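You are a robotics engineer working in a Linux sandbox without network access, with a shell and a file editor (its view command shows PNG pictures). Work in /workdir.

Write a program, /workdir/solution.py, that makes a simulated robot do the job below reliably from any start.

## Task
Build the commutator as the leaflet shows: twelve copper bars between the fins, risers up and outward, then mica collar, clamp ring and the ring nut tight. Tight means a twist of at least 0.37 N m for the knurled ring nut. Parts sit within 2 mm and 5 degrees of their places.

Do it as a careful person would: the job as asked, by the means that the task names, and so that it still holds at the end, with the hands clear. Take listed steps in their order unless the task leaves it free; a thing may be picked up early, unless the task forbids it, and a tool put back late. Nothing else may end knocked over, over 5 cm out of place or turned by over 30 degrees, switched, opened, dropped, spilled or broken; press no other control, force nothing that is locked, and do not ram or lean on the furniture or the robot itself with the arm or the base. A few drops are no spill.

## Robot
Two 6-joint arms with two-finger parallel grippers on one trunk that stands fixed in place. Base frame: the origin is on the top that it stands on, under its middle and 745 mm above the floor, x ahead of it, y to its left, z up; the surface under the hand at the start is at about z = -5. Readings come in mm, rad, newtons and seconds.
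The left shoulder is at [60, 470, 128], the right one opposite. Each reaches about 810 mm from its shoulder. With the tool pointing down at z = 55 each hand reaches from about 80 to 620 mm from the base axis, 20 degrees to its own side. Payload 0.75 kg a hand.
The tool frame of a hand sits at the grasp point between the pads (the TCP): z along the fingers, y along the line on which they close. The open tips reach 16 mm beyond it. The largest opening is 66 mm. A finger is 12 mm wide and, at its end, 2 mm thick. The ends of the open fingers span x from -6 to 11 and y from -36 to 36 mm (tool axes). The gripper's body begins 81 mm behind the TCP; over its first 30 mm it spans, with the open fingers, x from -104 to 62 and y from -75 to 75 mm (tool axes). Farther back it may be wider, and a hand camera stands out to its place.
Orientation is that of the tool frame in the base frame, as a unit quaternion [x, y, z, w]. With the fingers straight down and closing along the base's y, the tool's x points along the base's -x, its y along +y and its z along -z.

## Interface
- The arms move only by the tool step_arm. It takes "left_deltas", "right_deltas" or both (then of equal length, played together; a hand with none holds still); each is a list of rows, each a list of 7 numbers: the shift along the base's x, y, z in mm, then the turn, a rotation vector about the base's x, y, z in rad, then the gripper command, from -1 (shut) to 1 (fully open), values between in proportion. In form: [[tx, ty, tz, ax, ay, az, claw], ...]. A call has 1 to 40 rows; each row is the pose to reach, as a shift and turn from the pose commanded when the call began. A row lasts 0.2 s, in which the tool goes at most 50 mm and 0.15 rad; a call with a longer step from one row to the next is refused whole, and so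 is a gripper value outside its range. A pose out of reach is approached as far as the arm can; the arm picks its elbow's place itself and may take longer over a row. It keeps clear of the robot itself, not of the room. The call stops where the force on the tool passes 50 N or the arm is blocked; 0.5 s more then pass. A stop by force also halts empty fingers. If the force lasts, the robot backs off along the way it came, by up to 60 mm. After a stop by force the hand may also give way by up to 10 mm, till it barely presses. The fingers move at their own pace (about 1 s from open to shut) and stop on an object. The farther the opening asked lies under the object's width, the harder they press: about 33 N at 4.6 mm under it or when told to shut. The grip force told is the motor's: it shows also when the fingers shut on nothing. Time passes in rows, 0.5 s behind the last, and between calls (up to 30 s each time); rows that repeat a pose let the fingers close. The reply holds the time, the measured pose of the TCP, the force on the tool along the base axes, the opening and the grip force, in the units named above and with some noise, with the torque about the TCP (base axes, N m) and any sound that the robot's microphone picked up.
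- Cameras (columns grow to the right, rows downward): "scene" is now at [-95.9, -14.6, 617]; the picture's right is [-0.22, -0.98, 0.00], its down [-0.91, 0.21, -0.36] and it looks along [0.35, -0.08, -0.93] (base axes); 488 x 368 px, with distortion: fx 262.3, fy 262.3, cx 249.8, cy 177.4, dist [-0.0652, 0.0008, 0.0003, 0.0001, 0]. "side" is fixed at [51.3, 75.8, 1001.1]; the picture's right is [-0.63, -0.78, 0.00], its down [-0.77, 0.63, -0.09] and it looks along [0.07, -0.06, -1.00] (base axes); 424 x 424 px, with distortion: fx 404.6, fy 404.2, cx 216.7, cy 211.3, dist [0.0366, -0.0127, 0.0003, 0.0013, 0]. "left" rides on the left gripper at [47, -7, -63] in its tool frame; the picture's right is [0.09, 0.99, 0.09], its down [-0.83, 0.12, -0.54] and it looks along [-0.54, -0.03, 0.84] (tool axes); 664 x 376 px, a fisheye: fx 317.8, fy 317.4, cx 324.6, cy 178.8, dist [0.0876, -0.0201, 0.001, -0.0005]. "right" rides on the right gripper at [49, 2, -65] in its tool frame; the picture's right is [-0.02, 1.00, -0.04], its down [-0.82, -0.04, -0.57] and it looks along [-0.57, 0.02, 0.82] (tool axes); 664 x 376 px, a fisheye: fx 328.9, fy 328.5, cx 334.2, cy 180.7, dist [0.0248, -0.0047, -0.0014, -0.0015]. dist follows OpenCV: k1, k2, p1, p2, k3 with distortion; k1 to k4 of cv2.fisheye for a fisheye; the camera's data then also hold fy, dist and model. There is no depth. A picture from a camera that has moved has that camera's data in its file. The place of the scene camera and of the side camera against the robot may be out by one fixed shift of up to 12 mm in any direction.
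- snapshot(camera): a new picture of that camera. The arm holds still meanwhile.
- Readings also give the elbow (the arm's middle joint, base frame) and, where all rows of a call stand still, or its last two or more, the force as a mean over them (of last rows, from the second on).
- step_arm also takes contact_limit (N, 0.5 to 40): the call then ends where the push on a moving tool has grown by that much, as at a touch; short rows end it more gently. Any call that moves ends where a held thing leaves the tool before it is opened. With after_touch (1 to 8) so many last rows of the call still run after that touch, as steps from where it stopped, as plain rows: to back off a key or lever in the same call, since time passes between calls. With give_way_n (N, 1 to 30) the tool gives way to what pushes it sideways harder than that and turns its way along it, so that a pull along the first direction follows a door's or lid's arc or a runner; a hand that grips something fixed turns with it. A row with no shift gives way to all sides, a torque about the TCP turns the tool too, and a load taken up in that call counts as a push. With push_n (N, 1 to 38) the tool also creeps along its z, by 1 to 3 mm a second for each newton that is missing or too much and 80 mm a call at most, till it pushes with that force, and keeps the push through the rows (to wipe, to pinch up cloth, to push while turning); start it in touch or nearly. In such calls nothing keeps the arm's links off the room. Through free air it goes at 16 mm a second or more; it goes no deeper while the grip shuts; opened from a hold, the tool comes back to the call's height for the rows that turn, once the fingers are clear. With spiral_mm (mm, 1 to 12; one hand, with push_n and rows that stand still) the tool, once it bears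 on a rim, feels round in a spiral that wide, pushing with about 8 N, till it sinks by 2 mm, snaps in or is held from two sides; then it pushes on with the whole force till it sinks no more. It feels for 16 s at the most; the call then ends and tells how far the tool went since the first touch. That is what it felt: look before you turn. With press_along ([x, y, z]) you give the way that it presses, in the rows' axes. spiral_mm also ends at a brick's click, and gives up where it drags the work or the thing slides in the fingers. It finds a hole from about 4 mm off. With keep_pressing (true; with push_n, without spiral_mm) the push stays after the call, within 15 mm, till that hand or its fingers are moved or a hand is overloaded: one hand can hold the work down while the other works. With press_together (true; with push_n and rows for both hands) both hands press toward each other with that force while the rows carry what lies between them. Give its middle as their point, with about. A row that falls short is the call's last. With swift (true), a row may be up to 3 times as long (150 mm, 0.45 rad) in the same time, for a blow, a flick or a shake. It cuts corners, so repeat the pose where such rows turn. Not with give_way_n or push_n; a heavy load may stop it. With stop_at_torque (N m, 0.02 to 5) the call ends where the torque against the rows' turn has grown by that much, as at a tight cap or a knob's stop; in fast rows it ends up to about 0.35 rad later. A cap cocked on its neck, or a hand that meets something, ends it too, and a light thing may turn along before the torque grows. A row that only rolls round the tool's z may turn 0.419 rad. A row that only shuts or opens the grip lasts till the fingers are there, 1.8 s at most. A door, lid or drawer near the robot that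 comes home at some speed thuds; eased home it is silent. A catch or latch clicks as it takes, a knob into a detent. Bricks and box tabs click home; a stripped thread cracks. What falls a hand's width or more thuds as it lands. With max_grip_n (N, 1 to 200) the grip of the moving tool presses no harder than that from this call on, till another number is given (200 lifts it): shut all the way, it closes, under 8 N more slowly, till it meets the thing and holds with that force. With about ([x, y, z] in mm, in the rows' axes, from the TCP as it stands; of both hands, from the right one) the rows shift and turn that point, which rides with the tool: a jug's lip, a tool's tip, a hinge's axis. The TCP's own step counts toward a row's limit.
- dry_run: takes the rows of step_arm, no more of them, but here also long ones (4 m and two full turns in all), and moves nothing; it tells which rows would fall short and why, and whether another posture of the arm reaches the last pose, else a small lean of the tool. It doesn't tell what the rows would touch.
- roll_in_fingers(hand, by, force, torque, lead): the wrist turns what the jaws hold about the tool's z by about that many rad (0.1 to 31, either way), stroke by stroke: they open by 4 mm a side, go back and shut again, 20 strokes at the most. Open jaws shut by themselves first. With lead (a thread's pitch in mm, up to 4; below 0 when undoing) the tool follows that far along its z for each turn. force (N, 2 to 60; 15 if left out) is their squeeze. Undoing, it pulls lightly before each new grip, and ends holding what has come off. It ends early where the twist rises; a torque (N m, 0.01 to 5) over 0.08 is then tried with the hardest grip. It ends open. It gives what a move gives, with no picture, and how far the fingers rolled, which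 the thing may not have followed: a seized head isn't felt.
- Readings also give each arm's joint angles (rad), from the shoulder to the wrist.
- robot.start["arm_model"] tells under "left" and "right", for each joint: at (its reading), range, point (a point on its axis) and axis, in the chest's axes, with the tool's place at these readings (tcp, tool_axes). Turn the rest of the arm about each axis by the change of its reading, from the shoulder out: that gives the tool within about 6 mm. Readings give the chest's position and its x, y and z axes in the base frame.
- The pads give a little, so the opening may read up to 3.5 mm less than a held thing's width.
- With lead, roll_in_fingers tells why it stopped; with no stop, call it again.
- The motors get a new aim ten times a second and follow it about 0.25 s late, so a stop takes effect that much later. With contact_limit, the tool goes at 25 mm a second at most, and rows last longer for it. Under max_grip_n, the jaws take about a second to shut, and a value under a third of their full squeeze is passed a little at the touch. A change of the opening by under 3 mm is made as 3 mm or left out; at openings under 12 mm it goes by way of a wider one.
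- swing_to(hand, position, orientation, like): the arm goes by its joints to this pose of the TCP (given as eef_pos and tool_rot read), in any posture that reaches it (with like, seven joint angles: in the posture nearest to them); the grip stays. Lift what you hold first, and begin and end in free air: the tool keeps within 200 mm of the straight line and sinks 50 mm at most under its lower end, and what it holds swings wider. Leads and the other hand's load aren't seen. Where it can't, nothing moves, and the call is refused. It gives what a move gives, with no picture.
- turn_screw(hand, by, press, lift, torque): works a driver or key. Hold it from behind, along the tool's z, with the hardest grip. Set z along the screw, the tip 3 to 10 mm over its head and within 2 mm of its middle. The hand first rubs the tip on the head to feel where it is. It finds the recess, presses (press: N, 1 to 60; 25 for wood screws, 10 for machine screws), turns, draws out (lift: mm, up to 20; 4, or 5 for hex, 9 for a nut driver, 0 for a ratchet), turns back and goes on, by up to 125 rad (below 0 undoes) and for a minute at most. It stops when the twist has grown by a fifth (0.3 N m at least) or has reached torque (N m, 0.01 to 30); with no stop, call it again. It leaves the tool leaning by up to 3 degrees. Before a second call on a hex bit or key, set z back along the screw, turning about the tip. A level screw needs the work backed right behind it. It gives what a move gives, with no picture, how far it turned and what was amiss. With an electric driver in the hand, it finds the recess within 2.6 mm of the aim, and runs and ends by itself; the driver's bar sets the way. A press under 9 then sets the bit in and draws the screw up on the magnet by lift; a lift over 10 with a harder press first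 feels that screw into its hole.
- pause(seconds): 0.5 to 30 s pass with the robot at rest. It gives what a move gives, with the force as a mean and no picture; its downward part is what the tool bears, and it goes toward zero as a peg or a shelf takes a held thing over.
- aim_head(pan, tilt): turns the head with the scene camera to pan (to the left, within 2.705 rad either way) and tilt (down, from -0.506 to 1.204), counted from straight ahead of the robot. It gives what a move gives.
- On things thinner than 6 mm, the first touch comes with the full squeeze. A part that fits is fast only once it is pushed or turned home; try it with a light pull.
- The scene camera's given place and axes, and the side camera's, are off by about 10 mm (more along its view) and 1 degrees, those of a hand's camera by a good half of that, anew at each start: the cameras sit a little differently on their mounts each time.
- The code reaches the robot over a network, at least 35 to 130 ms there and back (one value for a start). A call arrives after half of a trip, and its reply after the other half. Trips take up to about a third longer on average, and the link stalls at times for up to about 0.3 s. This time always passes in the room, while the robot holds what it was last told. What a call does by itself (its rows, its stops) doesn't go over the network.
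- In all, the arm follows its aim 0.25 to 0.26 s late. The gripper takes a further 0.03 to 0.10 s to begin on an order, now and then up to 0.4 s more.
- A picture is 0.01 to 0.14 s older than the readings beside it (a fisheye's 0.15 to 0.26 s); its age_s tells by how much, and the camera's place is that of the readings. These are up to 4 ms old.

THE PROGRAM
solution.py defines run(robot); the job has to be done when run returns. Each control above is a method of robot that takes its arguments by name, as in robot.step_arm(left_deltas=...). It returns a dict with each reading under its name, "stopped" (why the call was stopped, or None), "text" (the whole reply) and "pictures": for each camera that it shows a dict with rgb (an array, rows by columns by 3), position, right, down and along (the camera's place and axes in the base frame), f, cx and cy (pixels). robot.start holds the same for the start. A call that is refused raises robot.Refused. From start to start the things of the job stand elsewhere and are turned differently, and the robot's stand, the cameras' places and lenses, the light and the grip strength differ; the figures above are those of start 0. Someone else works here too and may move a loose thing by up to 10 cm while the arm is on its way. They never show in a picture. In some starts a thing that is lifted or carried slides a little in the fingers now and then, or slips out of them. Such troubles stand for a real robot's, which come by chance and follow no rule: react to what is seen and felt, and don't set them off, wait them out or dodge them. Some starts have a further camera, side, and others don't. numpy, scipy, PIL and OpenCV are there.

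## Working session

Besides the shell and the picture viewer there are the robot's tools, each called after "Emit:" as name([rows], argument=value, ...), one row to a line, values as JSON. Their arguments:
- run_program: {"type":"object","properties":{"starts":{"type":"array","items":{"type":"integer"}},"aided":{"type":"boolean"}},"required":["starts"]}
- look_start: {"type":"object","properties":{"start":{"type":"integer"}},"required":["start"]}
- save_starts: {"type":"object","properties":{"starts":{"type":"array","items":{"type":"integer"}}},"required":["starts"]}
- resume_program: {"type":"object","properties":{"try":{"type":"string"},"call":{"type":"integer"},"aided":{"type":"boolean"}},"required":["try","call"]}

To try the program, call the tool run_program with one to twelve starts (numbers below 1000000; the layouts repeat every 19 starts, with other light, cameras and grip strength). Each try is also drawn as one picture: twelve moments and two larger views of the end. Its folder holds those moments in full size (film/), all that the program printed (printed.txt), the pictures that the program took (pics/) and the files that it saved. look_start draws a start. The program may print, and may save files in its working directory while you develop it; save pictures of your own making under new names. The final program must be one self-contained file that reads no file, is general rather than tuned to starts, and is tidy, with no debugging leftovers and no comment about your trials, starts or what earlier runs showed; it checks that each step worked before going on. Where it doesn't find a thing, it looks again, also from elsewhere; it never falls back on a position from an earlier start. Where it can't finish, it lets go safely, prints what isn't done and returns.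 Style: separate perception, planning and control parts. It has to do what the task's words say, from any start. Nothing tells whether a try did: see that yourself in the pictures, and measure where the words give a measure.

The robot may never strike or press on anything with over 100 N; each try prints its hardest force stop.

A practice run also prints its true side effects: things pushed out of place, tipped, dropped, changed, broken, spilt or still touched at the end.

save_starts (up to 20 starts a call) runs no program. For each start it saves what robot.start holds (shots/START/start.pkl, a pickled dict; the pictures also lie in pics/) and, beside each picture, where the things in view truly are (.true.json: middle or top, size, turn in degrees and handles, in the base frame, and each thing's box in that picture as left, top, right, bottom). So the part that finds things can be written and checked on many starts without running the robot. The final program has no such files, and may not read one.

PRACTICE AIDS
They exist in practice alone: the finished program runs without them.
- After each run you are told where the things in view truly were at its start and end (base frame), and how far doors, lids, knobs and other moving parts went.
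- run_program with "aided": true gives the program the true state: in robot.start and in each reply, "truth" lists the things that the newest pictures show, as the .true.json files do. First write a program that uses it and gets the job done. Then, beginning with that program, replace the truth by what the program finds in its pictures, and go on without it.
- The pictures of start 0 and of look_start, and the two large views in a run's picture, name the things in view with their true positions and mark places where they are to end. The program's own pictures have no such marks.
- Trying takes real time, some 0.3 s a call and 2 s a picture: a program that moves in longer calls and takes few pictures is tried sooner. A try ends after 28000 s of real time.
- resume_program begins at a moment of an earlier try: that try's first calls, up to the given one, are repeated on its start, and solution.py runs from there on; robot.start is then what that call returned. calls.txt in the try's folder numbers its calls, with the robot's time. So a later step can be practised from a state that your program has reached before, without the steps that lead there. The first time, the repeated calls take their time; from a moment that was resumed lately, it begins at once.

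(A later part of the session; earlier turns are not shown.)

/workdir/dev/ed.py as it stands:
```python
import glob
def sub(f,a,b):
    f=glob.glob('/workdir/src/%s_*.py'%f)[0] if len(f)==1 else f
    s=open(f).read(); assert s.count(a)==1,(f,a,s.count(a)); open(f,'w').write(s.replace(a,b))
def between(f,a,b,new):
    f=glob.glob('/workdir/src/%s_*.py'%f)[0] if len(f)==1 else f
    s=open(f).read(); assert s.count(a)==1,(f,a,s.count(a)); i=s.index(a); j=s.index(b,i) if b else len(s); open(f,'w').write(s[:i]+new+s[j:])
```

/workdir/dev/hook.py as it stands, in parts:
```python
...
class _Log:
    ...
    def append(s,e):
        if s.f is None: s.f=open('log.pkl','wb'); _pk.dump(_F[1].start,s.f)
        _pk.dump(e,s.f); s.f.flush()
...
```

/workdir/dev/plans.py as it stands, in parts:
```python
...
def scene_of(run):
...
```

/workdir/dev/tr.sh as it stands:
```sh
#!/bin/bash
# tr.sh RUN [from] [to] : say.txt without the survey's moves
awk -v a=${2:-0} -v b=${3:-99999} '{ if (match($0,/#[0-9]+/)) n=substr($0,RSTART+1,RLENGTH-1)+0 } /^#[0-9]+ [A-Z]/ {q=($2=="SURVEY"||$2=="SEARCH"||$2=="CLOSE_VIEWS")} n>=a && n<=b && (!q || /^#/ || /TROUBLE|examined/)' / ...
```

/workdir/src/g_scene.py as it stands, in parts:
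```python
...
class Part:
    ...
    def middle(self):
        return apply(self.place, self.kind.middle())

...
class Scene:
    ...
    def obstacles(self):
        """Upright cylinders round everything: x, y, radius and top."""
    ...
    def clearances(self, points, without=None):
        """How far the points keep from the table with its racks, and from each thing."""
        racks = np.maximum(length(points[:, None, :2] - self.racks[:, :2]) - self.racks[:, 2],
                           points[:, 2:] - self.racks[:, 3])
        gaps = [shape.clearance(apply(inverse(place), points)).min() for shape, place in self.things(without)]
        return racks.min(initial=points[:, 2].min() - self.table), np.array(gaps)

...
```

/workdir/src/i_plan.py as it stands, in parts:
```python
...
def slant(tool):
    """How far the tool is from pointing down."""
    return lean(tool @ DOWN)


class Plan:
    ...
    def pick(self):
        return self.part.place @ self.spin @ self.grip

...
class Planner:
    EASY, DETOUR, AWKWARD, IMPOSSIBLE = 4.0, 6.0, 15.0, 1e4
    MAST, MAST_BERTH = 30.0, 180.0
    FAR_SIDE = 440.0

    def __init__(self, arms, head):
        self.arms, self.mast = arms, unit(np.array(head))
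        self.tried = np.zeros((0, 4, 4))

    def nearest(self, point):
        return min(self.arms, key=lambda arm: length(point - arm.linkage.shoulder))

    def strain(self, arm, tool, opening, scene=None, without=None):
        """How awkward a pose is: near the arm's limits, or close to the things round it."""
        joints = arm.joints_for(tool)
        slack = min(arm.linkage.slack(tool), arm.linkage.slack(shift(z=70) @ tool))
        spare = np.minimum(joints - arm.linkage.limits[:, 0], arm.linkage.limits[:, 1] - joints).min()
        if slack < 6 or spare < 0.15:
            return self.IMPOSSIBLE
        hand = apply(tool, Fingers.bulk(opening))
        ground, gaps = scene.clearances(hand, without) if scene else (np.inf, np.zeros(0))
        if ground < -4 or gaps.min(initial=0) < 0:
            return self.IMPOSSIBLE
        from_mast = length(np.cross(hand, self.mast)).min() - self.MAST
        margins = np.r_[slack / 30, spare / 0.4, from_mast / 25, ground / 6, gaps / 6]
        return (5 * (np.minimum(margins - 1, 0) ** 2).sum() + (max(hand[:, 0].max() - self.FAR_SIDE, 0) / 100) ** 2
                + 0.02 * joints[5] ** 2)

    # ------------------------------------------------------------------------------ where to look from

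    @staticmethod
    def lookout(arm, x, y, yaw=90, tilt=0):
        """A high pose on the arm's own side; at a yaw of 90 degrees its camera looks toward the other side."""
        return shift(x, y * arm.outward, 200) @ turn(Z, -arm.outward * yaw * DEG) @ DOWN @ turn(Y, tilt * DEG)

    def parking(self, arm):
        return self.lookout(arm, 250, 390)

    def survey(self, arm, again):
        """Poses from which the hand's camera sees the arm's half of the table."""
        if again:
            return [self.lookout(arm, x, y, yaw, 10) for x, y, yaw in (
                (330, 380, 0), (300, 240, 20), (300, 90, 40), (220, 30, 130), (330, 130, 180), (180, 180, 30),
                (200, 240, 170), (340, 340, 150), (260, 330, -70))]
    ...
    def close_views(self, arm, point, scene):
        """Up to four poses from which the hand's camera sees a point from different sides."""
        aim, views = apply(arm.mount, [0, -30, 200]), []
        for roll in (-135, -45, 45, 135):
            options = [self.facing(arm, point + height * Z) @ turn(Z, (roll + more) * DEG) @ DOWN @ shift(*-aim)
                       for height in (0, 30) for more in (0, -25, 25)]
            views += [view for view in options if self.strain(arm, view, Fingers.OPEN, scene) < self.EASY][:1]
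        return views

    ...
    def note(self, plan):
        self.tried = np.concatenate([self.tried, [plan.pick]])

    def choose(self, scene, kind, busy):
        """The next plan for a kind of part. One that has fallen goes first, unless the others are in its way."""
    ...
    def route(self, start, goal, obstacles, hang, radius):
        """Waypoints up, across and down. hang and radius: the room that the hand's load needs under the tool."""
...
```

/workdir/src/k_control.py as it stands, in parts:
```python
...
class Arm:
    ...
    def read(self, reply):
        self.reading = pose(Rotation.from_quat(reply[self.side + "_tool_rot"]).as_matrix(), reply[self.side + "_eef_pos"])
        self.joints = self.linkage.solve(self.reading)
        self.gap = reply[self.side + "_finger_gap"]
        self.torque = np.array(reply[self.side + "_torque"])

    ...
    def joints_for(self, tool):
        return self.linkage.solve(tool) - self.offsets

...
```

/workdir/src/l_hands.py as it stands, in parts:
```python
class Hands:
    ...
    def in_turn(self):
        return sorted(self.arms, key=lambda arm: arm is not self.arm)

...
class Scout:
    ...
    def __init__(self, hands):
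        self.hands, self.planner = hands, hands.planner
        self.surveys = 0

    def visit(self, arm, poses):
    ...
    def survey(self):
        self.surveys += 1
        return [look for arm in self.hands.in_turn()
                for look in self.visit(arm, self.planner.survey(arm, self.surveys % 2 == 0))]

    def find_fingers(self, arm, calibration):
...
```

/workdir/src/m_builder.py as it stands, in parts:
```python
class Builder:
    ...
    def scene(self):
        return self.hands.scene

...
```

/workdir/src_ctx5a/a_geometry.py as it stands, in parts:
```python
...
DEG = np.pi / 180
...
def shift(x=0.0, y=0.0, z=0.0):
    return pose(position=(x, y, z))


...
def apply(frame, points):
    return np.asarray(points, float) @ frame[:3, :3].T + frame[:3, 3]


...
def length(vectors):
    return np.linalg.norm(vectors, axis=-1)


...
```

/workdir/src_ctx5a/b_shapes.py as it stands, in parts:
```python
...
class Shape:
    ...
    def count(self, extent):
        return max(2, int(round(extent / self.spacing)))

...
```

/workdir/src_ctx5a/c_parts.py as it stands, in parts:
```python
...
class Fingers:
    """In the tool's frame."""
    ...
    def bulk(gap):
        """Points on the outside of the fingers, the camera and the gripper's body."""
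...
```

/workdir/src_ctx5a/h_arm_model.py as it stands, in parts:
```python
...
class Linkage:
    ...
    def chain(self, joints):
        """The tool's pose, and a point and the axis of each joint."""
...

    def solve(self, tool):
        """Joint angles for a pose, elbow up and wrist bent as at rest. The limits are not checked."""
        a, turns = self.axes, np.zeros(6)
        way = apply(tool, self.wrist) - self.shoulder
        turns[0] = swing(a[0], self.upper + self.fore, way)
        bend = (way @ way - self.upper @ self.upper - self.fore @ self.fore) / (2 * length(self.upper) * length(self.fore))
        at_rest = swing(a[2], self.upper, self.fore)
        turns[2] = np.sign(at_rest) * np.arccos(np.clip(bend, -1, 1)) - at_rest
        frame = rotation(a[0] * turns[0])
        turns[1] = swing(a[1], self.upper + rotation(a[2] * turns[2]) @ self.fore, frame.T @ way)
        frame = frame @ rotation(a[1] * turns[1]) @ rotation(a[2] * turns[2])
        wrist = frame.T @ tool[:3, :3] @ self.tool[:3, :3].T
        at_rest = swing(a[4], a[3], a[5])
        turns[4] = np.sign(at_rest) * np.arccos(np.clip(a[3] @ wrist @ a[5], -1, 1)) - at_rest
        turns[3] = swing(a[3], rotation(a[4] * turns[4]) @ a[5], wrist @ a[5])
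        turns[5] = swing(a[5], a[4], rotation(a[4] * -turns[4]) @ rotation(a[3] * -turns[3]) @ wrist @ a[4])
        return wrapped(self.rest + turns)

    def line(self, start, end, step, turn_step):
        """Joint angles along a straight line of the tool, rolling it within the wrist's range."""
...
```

```bash
cd /workdir && python - <<'E'
exec(open('dev/ed.py').read())
between('i','    def parking(self','    @staticmethod\n    def facing','''    def parking(self, arm):
        return self.lookout(arm, 340, 370)

    def survey(self, arm, count):
        """Poses from which the hand's camera sees the arm's half of the table; others each second time."""
        return [self.lookout(arm, *stop) for stop in self.TOURS[count % 2]]

''')
sub('i','''    FAR_SIDE = 440.0
''','''    FAR_SIDE = 440.0
    ELBOW_ROOM = 20.0
    TOURS = (((350, 370, 90, 15), (290, 220, 45, 0), (290, 280, -90, 0), (260, 190, -90, 15), (290, 160, -45, 0),
              (290, 70, 90, 0), (230, 160, 90, 15), (110, 190, 135, 15), (110, 160, 220, 0)),
             ((260, 310, 90, 15), (230, 250, 90, 15), (110, 160, 180, 0), (170, 250, 45, 15), (140, 130, -45, 15),
              (290, 70, -45, 0), (350, 100, -90, 15), (290, 280, -45, 0), (320, 220, 0, 0)))
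''')
sub('l','''        self.surveys += 1
        return [look for arm in self.hands.in_turn()
                for look in self.visit(arm, self.planner.survey(arm, self.surveys % 2 == 0))]
''','''        count = next(self.surveys)
        return [look for arm in self.hands.in_turn() for look in self.visit(arm, self.planner.survey(arm, count))]
''')
sub('l','self.surveys = 0','self.surveys = itertools.count()')
sub('h','''    def solve(self, tool):''','''    def overhang(self, joints):
        """How far the elbow stands out sideways beyond the shoulder, away from the robot's middle."""
        return (self.chain(joints)[1][2] - self.shoulder)[1] * np.sign(self.shoulder[1])

    def solve(self, tool):''')
E
cat > tmp/t5.py <<'E'
__name__='x'; exec(open('dev/plans.py').read())
for run in sys.argv[1:]:
    sc,P=scene_of(run); arm=P.arms[0]; out=[]; at={a:P.parking(a) for a in P.arms}
    def go(a,g,hang=40,r=50):
        path=[a.joints_for(at[a])]
        for w in P.route(*([a] if P.route.__code__.co_argcount>6 else []),at[a],g,sc.obstacles(),hang,r): path+=a.linkage.line(path[-1],a.joints_for(w),40,.12)
        at[a]=g; return max(a.linkage.overhang(j) for j in path)
    for kind in [Bar]*12+[Collar,ClampRing,Nut]:
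        p=P.choose(sc,kind,arm)
        if p.arm is not arm: go(arm,P.parking(arm))
        arm=p.arm; o=go(arm,p.pick@shift(z=-35 if kind is Bar else -60)); sc.loose.remove(p.part); o=max(o,go(arm,shift(z=57)@p.seat@p.grip,63,24))
        out.append('%s%.0f/%d'%(arm.side[0],p.cost,round(slant(p.grip)/DEG))+('[%d]'%o if o>15 else '')); sc.fitted.append(Part(kind,p.seat)); P.note(p)
    print(run[9:],*out,flush=True)
E
cat > tmp/all.sh <<'E'
python $1 011_start31 013_start6 014_start1 015_start13 015_start14 015_start2 015_start3 016_start10 023_start0 023_start7 > tmp/b.txt & python $1 016_start11 016_start12 016_start15 016_start16 016_start17 016_start4 016_start5 016_start8 016_start9 023_start18; wait; cat tmp/b.txt
E
bash tmp/all.sh tmp/t5.py
```

```text
11 l5/0[17] l5/0 l5/0 l6/0 l6/15 l7/15[32] r5/0 r5/0[83] r5/0[37] r5/0 r5/0[53] r5/0[28] r6/0 l6/0 r8/0
12 l6/0 l6/15 l6/15 l6/15 l6/15 l7/15 r4/0 r4/0 r5/0 r5/0[27] r5/0 r5/0 r5/0 l9/15 r14/0
15 l5/0[50] l5/0[93] l5/0 l5/0[18] l5/0[24] l5/0[44] r5/0 r6/0 r6/0 r6/0 r6/15 r6/15 l6/0 r7/15 r10/15
16 l5/0 l5/0 l5/0 l5/0 l6/0 l6/15 r5/0 r5/0 r5/0 r5/0 r5/0 r5/0 l7/0 r7/0 r9/0
17 l5/0 l5/0 l5/0 l5/0 l6/0 l6/15[36] r5/0 r5/0 r5/0 r6/0 r6/0 r6/15 r9/15 l7/0 r9/0
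4 l6/0 l6/0 l6/0 l6/15 l6/15 l6/15 r5/0 r5/0 r5/0 r5/0 r5/0 r5/0 r7/0 l8/15 r9/0
5 l6/0 l6/0 l6/0 l6/15 l6/15 l6/15 r5/0 r5/0[48] r5/0 r5/0 r5/0 r5/0 l8/15 r7/0 r11/0
8 l5/0 l5/0[32] l5/0 l5/0 l5/0 l5/0 r5/0 r5/0 r5/0 r5/0 r5/0 r5/0 r7/0 l6/0 r8/0
9 l4/0[43] l4/0 l4/0 l4/0 l4/0 l5/0[25] r5/0 r5/0 r6/0 r6/0 r6/0 r6/15 r8/15 r8/15 l8/0
18 l5/0 l5/0 l5/0 l5/0 l5/0 l6/0 r5/0 r5/0[35] r5/0[29] r5/0 r5/0 r6/15 l7/0 r7/0 r9/0
31 l6/0 l6/15 l6/15 l6/15 l6/15 l7/15 r4/0 r4/0[27] r5/0 r5/0 r5/0 r12/15 r5/0 l9/15 r7/0[18]
6 l5/0 l5/0 l5/0 l6/0 l6/0 l6/15 r5/0 r5/0[23] r5/0[66] r5/0[51] r5/0[18] r5/0 l7/15 r6/0 r8/0
1 l5/0[15] l5/0 l5/0[16] l5/0 l5/0 l6/15[22] r5/0[32] r5/0[20] r5/0 r5/0 r5/0 r5/15 l6/0 r6/0 r9/0
13 l5/0[18] l5/0 l5/0[30] l6/0 l6/0 l7/15[33] r5/0 r5/0 r5/0 r5/0 r5/0 r5/0 l6/0 r7/0 r7/0[54]
14 l5/0 l6/0 l6/0 l7/15 l8/30 l8/30 r4/0 r4/0[56] r5/0 r5/0 r5/0[38] r5/15 r6/0 l7/15 r7/0[46]
2 l5/0 l6/0 l6/0 l6/0 l6/15 l6/15 r4/0 r5/0 r5/0[57] r5/0[25] r5/0 r5/0 l8/15 r6/0 r7/0[19]
3 l5/0 l5/0 l5/0 l5/0 l5/0[24] l5/0 r5/0 r5/0 r5/0[56] r5/0[17] r5/0 r5/0 r6/0 r6/0 l8/0
10 l6/15 l6/15 l6/15 l7/15 l7/15 r5/0 r5/0[36] r5/0[21] r5/0[42] r5/0 r6/0 r7/0 l9/15 r7/0 r8/0
0 l5/0[28] l5/0 l5/0[50] l5/0 l5/0 l6/0 r5/0 r5/0 r5/0[34] r5/0 r5/0 r6/0 l6/0 r7/0 r8/0
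7 l5/0 l5/0 l5/0 l5/0 l5/0 l5/0 r5/0[29] r5/0 r5/0 r5/0 r5/0 r5/0 r6/0 l7/0 r8/0
```

```bash
cd /workdir && python - <<'E'
exec(open('dev/ed.py').read())
between('i','    def strain(self','    # ---','''    def strain(self, arm, tool, opening, scene=None, without=None, rise=70.0):
        """How awkward a pose is, with a rise from there: near the arm's limits, or close to the things round it.

        The room is only known to be free over the robot's own stand, so the elbow keeps within that.
        """
        joints, raised = arm.joints_for(tool), shift(z=rise) @ tool
        slack = min(arm.linkage.slack(tool), arm.linkage.slack(raised))
        spare = np.minimum(joints - arm.linkage.limits[:, 0], arm.linkage.limits[:, 1] - joints).min()
        if slack < 6 or spare < 0.15:
            return self.IMPOSSIBLE
        hand = apply(tool, Fingers.bulk(opening))
        ground, gaps = scene.clearances(hand, without) if scene else (np.inf, np.zeros(0))
        if ground < -4 or gaps.min(initial=0) < 0:
            return self.IMPOSSIBLE
        from_mast = length(np.cross(hand, self.mast)).min() - self.MAST
        elbow_room = self.ELBOW_ROOM - arm.linkage.overhang(arm.joints_for(raised))
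        margins = np.r_[slack / 30, spare / 0.4, from_mast / 25, elbow_room / 30, ground / 6, gaps / 6]
        return (5 * (np.minimum(margins - 1, 0) ** 2).sum() + (max(hand[:, 0].max() - self.FAR_SIDE, 0) / 100) ** 2
                + 0.02 * joints[5] ** 2)

''')
sub('i','ELBOW_ROOM = 20.0','ELBOW_ROOM = 40.0')
sub('i','self.strain(arm, view, Fingers.OPEN, scene) <','self.strain(arm, view, Fingers.OPEN, scene, rise=0) <')
E
bash tmp/all.sh tmp/t5.py
```

```text
11 l5/0[17] l5/0 l5/0 l6/0 l6/15 l7/15[32] r5/0 r5/0[16] r5/0 r5/15 r5/15 r6/30 r6/0 l6/0 r8/0
12 l6/0 l6/15 l6/15 l6/15 l6/15 l7/15 r4/0 r4/0 r5/0 r5/0 r5/0 r5/15 r5/0 l9/15 r14/0
15 l5/0[20] l5/15 l5/0 l5/15 l6/15 l6/30 r5/0 r6/0 r6/0 r6/0 r6/15 r6/15 l6/0 r7/15 r10/15
16 l5/0 l5/0 l5/0 l5/0 l6/0 l6/15 r5/0 r5/0 r5/0 r5/0 r5/0 r5/0 l7/0 r7/0 r9/0
17 l5/0 l5/0 l5/0 l5/0 l6/0 l6/15 r5/0 r5/0 r5/0 r6/0 r6/0 r6/15 r9/15 l7/0 r9/0
4 l6/0 l6/0 l6/0 l6/15 l6/15 l6/15 r5/0 r5/0 r5/0 r5/0 r5/0 r5/0 r7/0 l8/15 r9/0
5 l6/0 l6/0 l6/0 l6/15 l6/15 l6/15 r5/0 r5/0 r5/0 r5/15 r5/0 r5/0 l8/15 r7/0 r11/0
8 l5/0 l5/0 l5/0 l5/15 l5/0 l5/0 r5/0 r5/0 r5/0 r5/0 r5/0 r5/0 r7/0 l6/0 r8/0
9 l4/0 l4/0 l4/0 l4/0 l5/15 l5/15 r5/0 r5/0 r6/0 r6/0 r6/0 r6/15 r8/15 r8/15 l8/0
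18 l5/0 l5/0 l5/0 l5/0 l5/0 l6/0 r5/0 r5/0 r5/0 r6/15 r6/15 r6/15 l7/0 r7/0 r9/0
31 l6/0 l6/15 l6/15 l6/15 l6/15 l7/15 r4/0 r5/0 r5/0 r5/15 r5/0 r12/15 r5/0 l9/15 r7/0[18]
6 l5/0 l5/0 l5/0 l6/0 l6/0 l6/15 r5/0 r5/15 r5/15 r5/0[18] r5/15 r5/0 l7/15 r6/0 r8/0
1 l5/0[15] l5/0 l5/0[16] l5/0 l5/0 l6/15 r5/0[15] r5/0 r5/0 r5/0 r5/15 r5/15 l6/0 r6/0 r9/0
13 l5/0[18] l6/0 l6/15 l6/0 l6/0 l7/15[33] r5/0 r5/0 r5/0 r5/0 r5/0 r5/0 l6/0 r7/0 r9/15
14 l5/0 l6/0 l6/0 l7/15 l8/30 l8/30 r4/0 r4/0 r5/0 r5/0 r5/15 r5/15 r6/0 l7/15 r8/15
2 l5/0 l6/0 l6/0 l6/0 l6/15 l6/15 r4/0 r5/0 r5/0 r5/0 r5/15 r5/15 l8/15 r6/0 r7/0[19]
3 l5/0 l5/0 l5/0 l5/0 l5/0 l5/0 r5/0 r5/0 r5/0[17] r5/0 r5/15 r5/0 r6/0 r6/0 l8/0
10 l6/15 l6/15 l6/15 l7/15 l7/15 r5/0 r5/0 r5/0[19] r5/15 r6/0 r7/30 r7/0 l9/15 r7/0 r8/0
0 l5/0 l5/0 l5/0[18] l5/0 l5/15 l6/0 r5/0 r5/0 r5/0 r5/15 r5/0 r6/0 l6/0 r7/0 r8/0
7 l5/0 l5/0 l5/0 l5/0 l5/0 l5/0 r5/0 r5/0 r5/0 r5/0 r5/15 r5/0 r6/0 l7/0 r8/0
```

```bash
cd /workdir && dev/tr.sh 023_start12 709 1300 | grep -v "SURVEY\|SEARCH\|IDENT\|SUSP\|CLOSE_V\|RELEASE\|FREE" | head -70; python dev/show.py 023_start12 2 1 885 
```

```text
 #713 grip [8.] gap 8.2 pad [323.8 -49.7 112.7]
 #714 l move [324.4 -41.8 144.9] left [1.3 0.4 0.7 0.2 -0.1 0.1] F [0.0, 0.1, -4.8] gap 8.2 
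#714 SEEK clamp ring
 [[457.0, 22.0, 4.0], [283.0, -75.0, 70.0], [321.0, -8.0, 2.0], [281.0, -164.0, 3.0], [306.0, -183.0, 2.0]]
 examined [457. 22. 4.] 0
 examined [283. -75. 70.] 4
 [[457.0, 23.0, 2.0], [288.0, -91.0, 70.0], [17.0, -80.0, 69.0], [525.0, -86.0, 64.0], [589.0, -65.0, 15.0]]
 tumble 0.28 [286. -74.6 63.8 -2. -2. -179.9] lean 177
 tumble 0.28 [285.9 -74.6 63.9 -1.9 -2.1 -180.] lean 177
 examined [321. -8. 2.] 3
 [[456.0, 23.0, 2.0], [434.0, 15.0, 17.0], [188.0, -13.0, 3.0], [443.0, -47.0, 2.0], [95.0, -9.0, 15.0]]
 tumble 0.30 [304.9 -30.3 10.6 3.3 56.6 97.8] lean 82
 examined [325. -46. 19.] 4
 [[457.0, 22.0, 3.0], [437.0, 13.0, 18.0], [516.0, -89.0, 17.0], [186.0, -41.0, 2.0], [95.0, -12.0, 16.0]]
 tumble 0.11 [316.4 -24.8 32.7 -0.2 -48.1 94.1] lean 123
 examined [281. -164. 3.] 4
 [[458.0, 23.0, 3.0], [275.0, -390.0, 16.0], [236.0, 107.0, 2.0], [-9.0, -226.0, 1.0], [-12.0, -95.0, 18.0]]
 tumble 0.12 [256.6 -182.7 9.3 47. 12.9 17.1] lean 122
 examined [306. -183. 2.] 4
 [[282.0, -385.0, 19.0], [530.0, -273.0, 5.0], [584.0, -168.0, 18.0], [102.0, -232.0, 69.0], [518.0, -88.0, 69.0]]
 tumble 0.13 [306.7 -177. -12. 28.5 49.7 -119.9] lean 91
 examined [120. -40. 69.] 4
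 [[16.0, -26.0, 2.0], [-26.0, 22.0, 16.0], [26.0, -17.0, 68.0], [56.0, -50.0, 70.0], [81.0, 2.0, 68.0]]
 tumble 0.05 [120.3 -39.5 85.7 27.9 -28.6 -42.4] lean 136
 examined [50. -10. 17.] 0
 examined [100. 34. 68.] 4
 [[18.0, 31.0, 69.0], [-5.0, 5.0, 18.0], [20.0, 22.0, 3.0], [58.0, -3.0, 69.0], [52.0, 34.0, 68.0]]
 tumble 0.04 [103.6 39.6 73.7 -49.3 -6.7 8.6] lean 60
 examined [27. -16. 3.] 0
 examined [111. -105. 68.] 4
 [[5.0, -54.0, 70.0], [31.0, -15.0, 3.0], [55.0, -71.0, 69.0], [23.0, -34.0, 68.0], [-7.0, 7.0, 17.0]]
 tumble 0.07 [125.5 -120.9 89. -12.4 37.9 105.9] lean 136
 examined [40. 28. 18.] 0
 examined [41. -54. 68.] 2
 [[39.0, -50.0, 69.0], [-19.0, 1.0, 17.0], [46.0, 4.0, 70.0], [14.0, -22.0, 70.0], [9.0, -26.0, 3.0]]
 tumble 0.15 [38.1 -50.7 88.8 -2.4 2.9 -180.] lean 176
 tumble 0.14 [38.6 -51.6 91.4 -3. 0.8 -180.] lean 177
 examined [23. -30. 69.] 0
 examined [-5. 23. 1.] 0
#878 CHOOSE clamp ring 
 plan left 6.9 [304.9 -30.3 10.6 3.3 56.6 97.8] lean 82 tilt 45 slant 37 width 47.7 63 roll -1.83 RESCUE
#878 TAKE 
 #880 r move [250. -390. 200.] left [1.1 0.7 2.3 0.4 -0.2 0.1] F [-1.8, -0.2, -4.9] gap 65.9 
 #884 l move [309.8 29.3 67.8] left [-0.3 -0.5 -0.3 0. 0.2 0.2] F [0.8, -1.6, 3.8] gap 65.9 
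 #885 find 632 score 0.05 sight 281 [312.4 -29.9 20.6 4. 56.6 97.9] vs exp [-10. -7.2 2.3 0.6 0.1 0.]
TROUBLE a clamp ring is not where it was seen
 #887 grip [66.] gap 65.9 pad [309.9 21.7 60.6]
 #888 l move [311.6 43.7 85.3] left [-0.8 0.2 -0.1 -0.1 0. -0.3] F [6.1, -7.1, -3.4] gap 65.9 
#888 SEEK clamp ring
 [[457.0, 22.0, 2.0], [523.0, -85.0, 69.0], [441.0, -78.0, 68.0], [584.0, -56.0, 3.0], [34.0, -8.0, 69.0]]
 examined [457. 22. 2.] 0
 examined [523. -85. 69.] 0
 examined [441. -78. 68.] 2
 [[457.0, 25.0, 2.0], [521.0, -85.0, 68.0], [456.0, -26.0, 70.0], [517.0, -78.0, 3.0], [596.0, -79.0, 4.0]]
 tumble 0.21 [453.8 -63.1 72.5 -47.2 3.3 -8.2] lean 124
 examined [306. -19. 12.] 3
 [[457.0, 22.0, 2.0], [437.0, 11.0, 17.0], [191.0, -130.0, 3.0], [55.0, -13.0, 2.0], [55.0, 16.0, 4.0]]
 tumble 0.23 [289.2 -9.7 27.3 -3.5 -56.4 -93.9] lean 100
 examined [584. -56. 3.] 0
 examined [34. -8. 69.] 0
 examined [43. 3. 4.] 0
 examined [110. -18. 68.] 4
 [[53.0, -38.0, 70.0], [15.0, -20.0, 2.0], [-11.0, -10.0, 19.0], [27.0, -18.0, 68.0], [37.0, -14.0, 16.0]]
 tumble 0.06 [82.5 -19.7 63.3 46.7 -15.8 162.9] lean 121
 examined [498. -296. 69.] 3
 [[532.0, -271.0, 17.0], [522.0, -278.0, 67.0], [525.0, -314.0, 17.0], [547.0, -305.0, 3.0], [497.0, -289.0, 3.0]]
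 tumble 0.11 [530.5 -294. 57.5 -45.8 11.7 171.1] lean 56
 tumble 0.15 [528.7 -306.5 68.1 -54.2 3.1 170.7] lean 71
 examined [556. -297. 3.] 2
 [[561.0, -298.0, 2.0], [539.0, -272.0, 17.0], [603.0, -269.0, 16.0], [513.0, -289.0, 69.0], [538.0, -320.0, 68.0]]
```

```bash
cd /workdir && grep -B9 "ring is out of reach" runs/023_start12/say.txt | cut -c1-170; grep -B5 "holds up" runs/023_start12/say.txt | cut -c1-170;  grep -m1 -B7 "a pose is out" runs/023_start12/say.txt | cut -c1-220; grep -B12 -m1 "out of reach" runs/023_start16/say.txt | cut -c1-170; grep "tumble\|RESCUE" runs/023_start16/say.txt | head -5;  dev/tr.sh 023_start9 790 827 | head -60; grep -n "#7[0-9][0-9] SEARCH" runs/023_start12/say.txt
```

```text
   #1882 l move [ 88.7 521.8 192.4] left [-0.4  0.4  0.5 -0.2  0.  -0.3] F [1.2, 1.8, -0.4] gap 65.9 Tz 0.04 
   #1885 l move [124.7 504.2 192.4] left [ 0.7 -0.3 -0.   0.1  0.3 -0.2] F [-0.7, -3.1, -1.2] gap 65.9 Tz 0.06 
   #1887 l move [142.3 540.2 192.4] left [-0.2  0.3 -0.4  0.3 -0.3  0.2] F [0.3, -1.7, -2.6] gap 65.9 Tz -0.12 
#1888 SUSPECTS clamp ring  
    [[29.0, 476.0, 69.0], [204.0, 524.0, 16.0], [-36.0, 544.0, 2.0], [44.0, 291.0, 68.0], [140.0, 355.0, 17.0]]
#1888 IDENTIFY clamp ring  
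   tumble 0.12 [102.4 559.   82.6  -0.5 -55.4 -94.1] lean 105
#1888 CHOOSE  clamp ring 
   plan left 10000.0 [323.7  -4.1 -19.9  -2.3 -56.9 -96.1] lean 96 tilt 45 slant 141 width 47.7 63 roll -0.77 RESCUE
TROUBLE a clamp ring is out of reach
   examined [ 562. -194.   17.] 0
#1123 CLOSE_VIEWS   
   examined [ 579. -288.    3.] 2
   #1126 l move [250. 390. 200.] left [-0.6 -1.4  0.1 -0.   0.1  0.1] F [2.2, -2.5, 1.9] gap 65.9 Tz 0.09 
   #1128 r move [ 527.8 -268.1  106.8] left [ 1.  -1.5 -1.7 -0.3  0.1 -0.2] F [-13.0, -5.8, -1.3] gap 65.9 Tz 0.07 
TROUBLE something holds up the right hand
#965 IDENTIFY clamp ring  
   tumble 0.16 [ 574.8 -307.9  -13.6   -4.2   13.2  120. ] lean 14
#965 IDENTIFY clamp ring  
   tumble 0.20 [ 564.3 -321.7   -3.   -19.7   52.   -70.5] lean 76
#965 CLOSE_VIEWS   
   examined [  38. -450.    3.] 3
   #968 step_arm ["right hand out of reach, approached as far as the arm can: row 10 (row 10: the arm would meet the robot's body; short by 12.0 mm and 0.017 rad)"]
TROUBLE a pose is out of reach
   #361 r move [330.7 -42.3  83.3] left [-0.   0.1  2.7  0.4  0.1 -0.1] F [-3.7, -3.9, -0.6] gap 16.8 Tz -0.08 T
   #362 r move [320.5 -38.2  83.3] left [-2.5  0.2  2.9  0.5 -0.1  0.2] F [7.7, 9.1, -2.8] gap 16.8 Tz 0.08 T
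   #363 r move [322.5 -39.   59.4] left [-0.1 -0.6 -4.4  0.2  0.  -0.1] F [1.8, 2.1, 11.1] gap 16.8 Tz 0.21 T
#363 RELEASE 
   #365 grip [25.] gap 24.9 pad [321.3 -41.4  52.9]
   #366 r move [322.9 -38.4  85.9] left [-0.4 -1.3  1.4  0.1 -0.1  0. ] F [-0.2, -0.4, -4.7] gap 24.9 Tz 0.02 
#366 INSPECT 
   #367 r move [322.9 -38.3 119.2] left [ 0.1  1.2  1.8  0.2 -0.2  0.2] F [-0.7, 0.2, -5.1] gap 49.9 Tz -0.05 
   #368 find 2007 score 0.37 sight 373 [280.  -26.4  12.6   0.2   0.    8.1] vs exp [-0.3 -0.9 -0.3 -0.   0.2 -0. ]
   #368 find 494 score 0.68 sight 125 [318.6 -42.4  14.2  -0.6   0.1 -22. ] vs exp [ 0.2 -0.3  1.8  0.2 -0.8 -0.1]
#368 CHOOSE  copper bar 
   plan left 10000.0 [288.7 128.9   0.3 -11.7 -56.1 -11.6] lean 89 tilt 45 slant 132 width 17.8 33 roll -1.17 RESCUE
TROUBLE a copper bar is out of reach
   tumble 0.47 [288.7 128.9   0.3 -11.7 -56.1 -11.6] lean 89
   plan left 10000.0 [288.7 128.9   0.3 -11.7 -56.1 -11.6] lean 89 tilt 45 slant 132 width 17.8 33 roll -1.17 RESCUE
   tumble 0.48 [288.5 128.8  -0.2 -11.5 -56.1 -11.3] lean 89
   plan left 10000.0 [288.5 128.8  -0.2 -11.5 -56.1 -11.3] lean 89 tilt 45 slant 132 width 17.8 33 roll -1.17 RESCUE
   tumble 0.47 [288.6 129.1   0.1 -11.7 -56.1 -11.6] lean 89
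#792 SEARCH 
#792 CHOOSE mica collar 
 plan right 7.99 [348.7 -228. -10.6 0. 0. -0.] lean 0 tilt 15 slant 15 width 31.2 47 roll -0.7 -> [201.9 64.3 46. 0. 0. -36.2] 1.75 slack 55.0
#792 TAKE 
 #794 l move [250. 390. 200.] left [-0.4 0.9 0.1 -0. 0.2 0.1] F [1.6, -0.2, 0.4] gap 66.0 
 #796 r move [348.7 -206.7 68.2] left [-1.5 -0.5 -0.5 -0.2 -0.1 0.1] F [-4.6, -6.8, -0.5] gap 65.6 
 #797 find 532 score 0.63 sight 281 [348.7 -229.1 -9.9 0.2 -0. -0.] vs exp [-0.1 -1.1 0.7 0. 0.2 0.]
 #798 r move [348.8 -219.2 26.4] left [0.1 0.4 0.7 0.2 0.3 0.2] F [0.3, 0.5, 3.1] gap 47.5 
 #799 find 532 score 0.63 sight 281 [348.2 -229.1 -9.3 0.5 -0.6 0.] vs exp [-0.5 -0.1 0.5 0.6 0.3 0.]
 #800 r move [348.4 -223.6 11.5] left [0.5 0.9 0.1 -0. 0.1 0.1] F [-0.3, -0.2, 1.8] gap 47.5 T
 #801 grip [0] gap 29.9 pad [347.3 -230.3 1.3]
 #802 r move [347.3 -224.7 33.2] left [-0. 0.2 -0.2 -0. -0.1 0.3] F [0.7, -0.5, -4.6] gap 29.9 
#802 SLIP_ON 
 #805 r move [205.6 61.5 122.9] left [-0.7 -0.4 0.6 -0. -0. -0.4] F [0.1, -2.7, -1.4] gap 29.9 
 #806 r move [205.6 61.5 115.9] left [0. -0.6 -0.5 -0.1 0.2 0.3] F [6.4, 13.9, 1.1] gap 29.9 
#806 SEE_HELD
 #807 find 532 score 0.56 sight 281 [201.1 65.4 96.6 0.4 -0.3 -36.5] vs exp [-0.9 -0.1 0.6 -0.2 0.6 0.]
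 #808 r move [206.2 61.1 111.3] left [-0.3 0.1 1.8 0.1 -0.1 -0.1] F [0.6, 2.2, 2.7] gap 29.9 
 #809 r move [206.2 61.1 111.3] left [1. -0.1 1.5 0.4 -0.1 -0.2] F [2.3, 2.4, -4.0] gap 29.9 
 #810 r move [206.2 61.1 111.3] left [-0.4 -0.3 -0.7 -0.2 -0. 0.2] F [6.4, 15.3, 1.5] gap 29.9 
 #811 r move [206.2 61.1 99.3] left [-0.6 0.3 1.8 0.2 -0.2 0.2] F [1.0, 2.4, 3.9] gap 29.9 T
 #812 r move [206.2 61.1 80.6] left [0.2 0.2 -0.4 -0.2 -0. 0.3] F [1.8, 4.6, 2.0] gap 29.9 T
 #813 r move [206.2 61.1 61.8] left [0.3 -0.6 -6.6 -0.6 0.1 0.2] F [3.4, 4.8, 11.0] gap 29.9 T
 #814 r move [206.2 61.1 115.3] left [-0.3 1. -2.5 -0.3 0.3 0.2] F [3.3, 8.2, -1.2] gap 29.9 
 #815 r move [206.2 61.1 115.3] left [1.2 0.7 0.3 0.3 -0.4 -0.1] F [-3.6, -10.2, -0.9] gap 29.9 
#815 SEE_HELD
 #816 find 532 score 0.58 sight 279 [200.6 63.5 95.2 0.3 0.4 -36.] vs exp [0. -0. 0. -0. -0.1 -0.]
 #817 r move [206.3 61.1 111.3] left [0. -0.6 0.1 -0.1 0.1 -0.] F [5.7, 14.6, 1.7] gap 29.9 
 #818 r move [206.3 61.1 99.3] left [-0.1 0.2 1.1 0.3 0. -0.] F [-0.8, -1.9, 1.5] gap 29.9 T
 #819 r move [206.3 61.1 80.5] left [-0.2 0. -0.5 0.1 0.1 -0.] F [0.3, 1.4, 1.2] gap 29.9 T
 #820 r move [206.3 61.1 61.8] left [-0.1 -0.8 -6.7 -0.6 0.2 0.] F [2.7, 5.4, 13.6] gap 29.9 T
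 #821 r move [206.3 61.1 115.3] left [0.5 -0.9 0.7 -0.2 -0.1 -0.3] F [0.0, -0.1, -4.1] gap 29.9 
#821 SEE_HELD
 #822 find 532 score 0.55 sight 280 [201.4 65.3 94.7 0.1 -0.2 -35.9] vs exp [0. 0. -0. 0. -0. 0.]
 #823 r move [206.2 61.1 111.3] left [-0.2 0.1 -1.4 0.1 0.1 -0.1] F [3.1, 7.9, -0.6] gap 29.9 
 #824 r move [206.2 61.1 111.3] left [0.4 -0.5 0.7 -0.1 -0.1 0.1] F [6.2, 15.7, 1.1] gap 29.9 
 #825 r move [206.2 61.1 99.3] left [0.1 -0.2 -0.9 0.1 -0. -0.] F [0.4, 1.1, 2.4] gap 29.9 T
 #826 r move [206.2 61.1 80.5] left [-0.1 0.1 -0.2 0.2 -0. 0.4] F [-1.9, -2.3, 1.6] gap 29.9 T
 #827 r move [206.2 61.1 61.8] left [0.1 -1. -6.6 -0.3 0.2 0.5] F [3.3, 5.4, 12.8] gap 29.9 T
TROUBLE the mica collar does not go over the shaft
#827 FREE
#827 SET_DOWN
DROPPED mica collar 0.24 [220.46 50.54 166.27]
TROUBLE let go mica collar no 6 at 0.24
777:#769 SEARCH 
```

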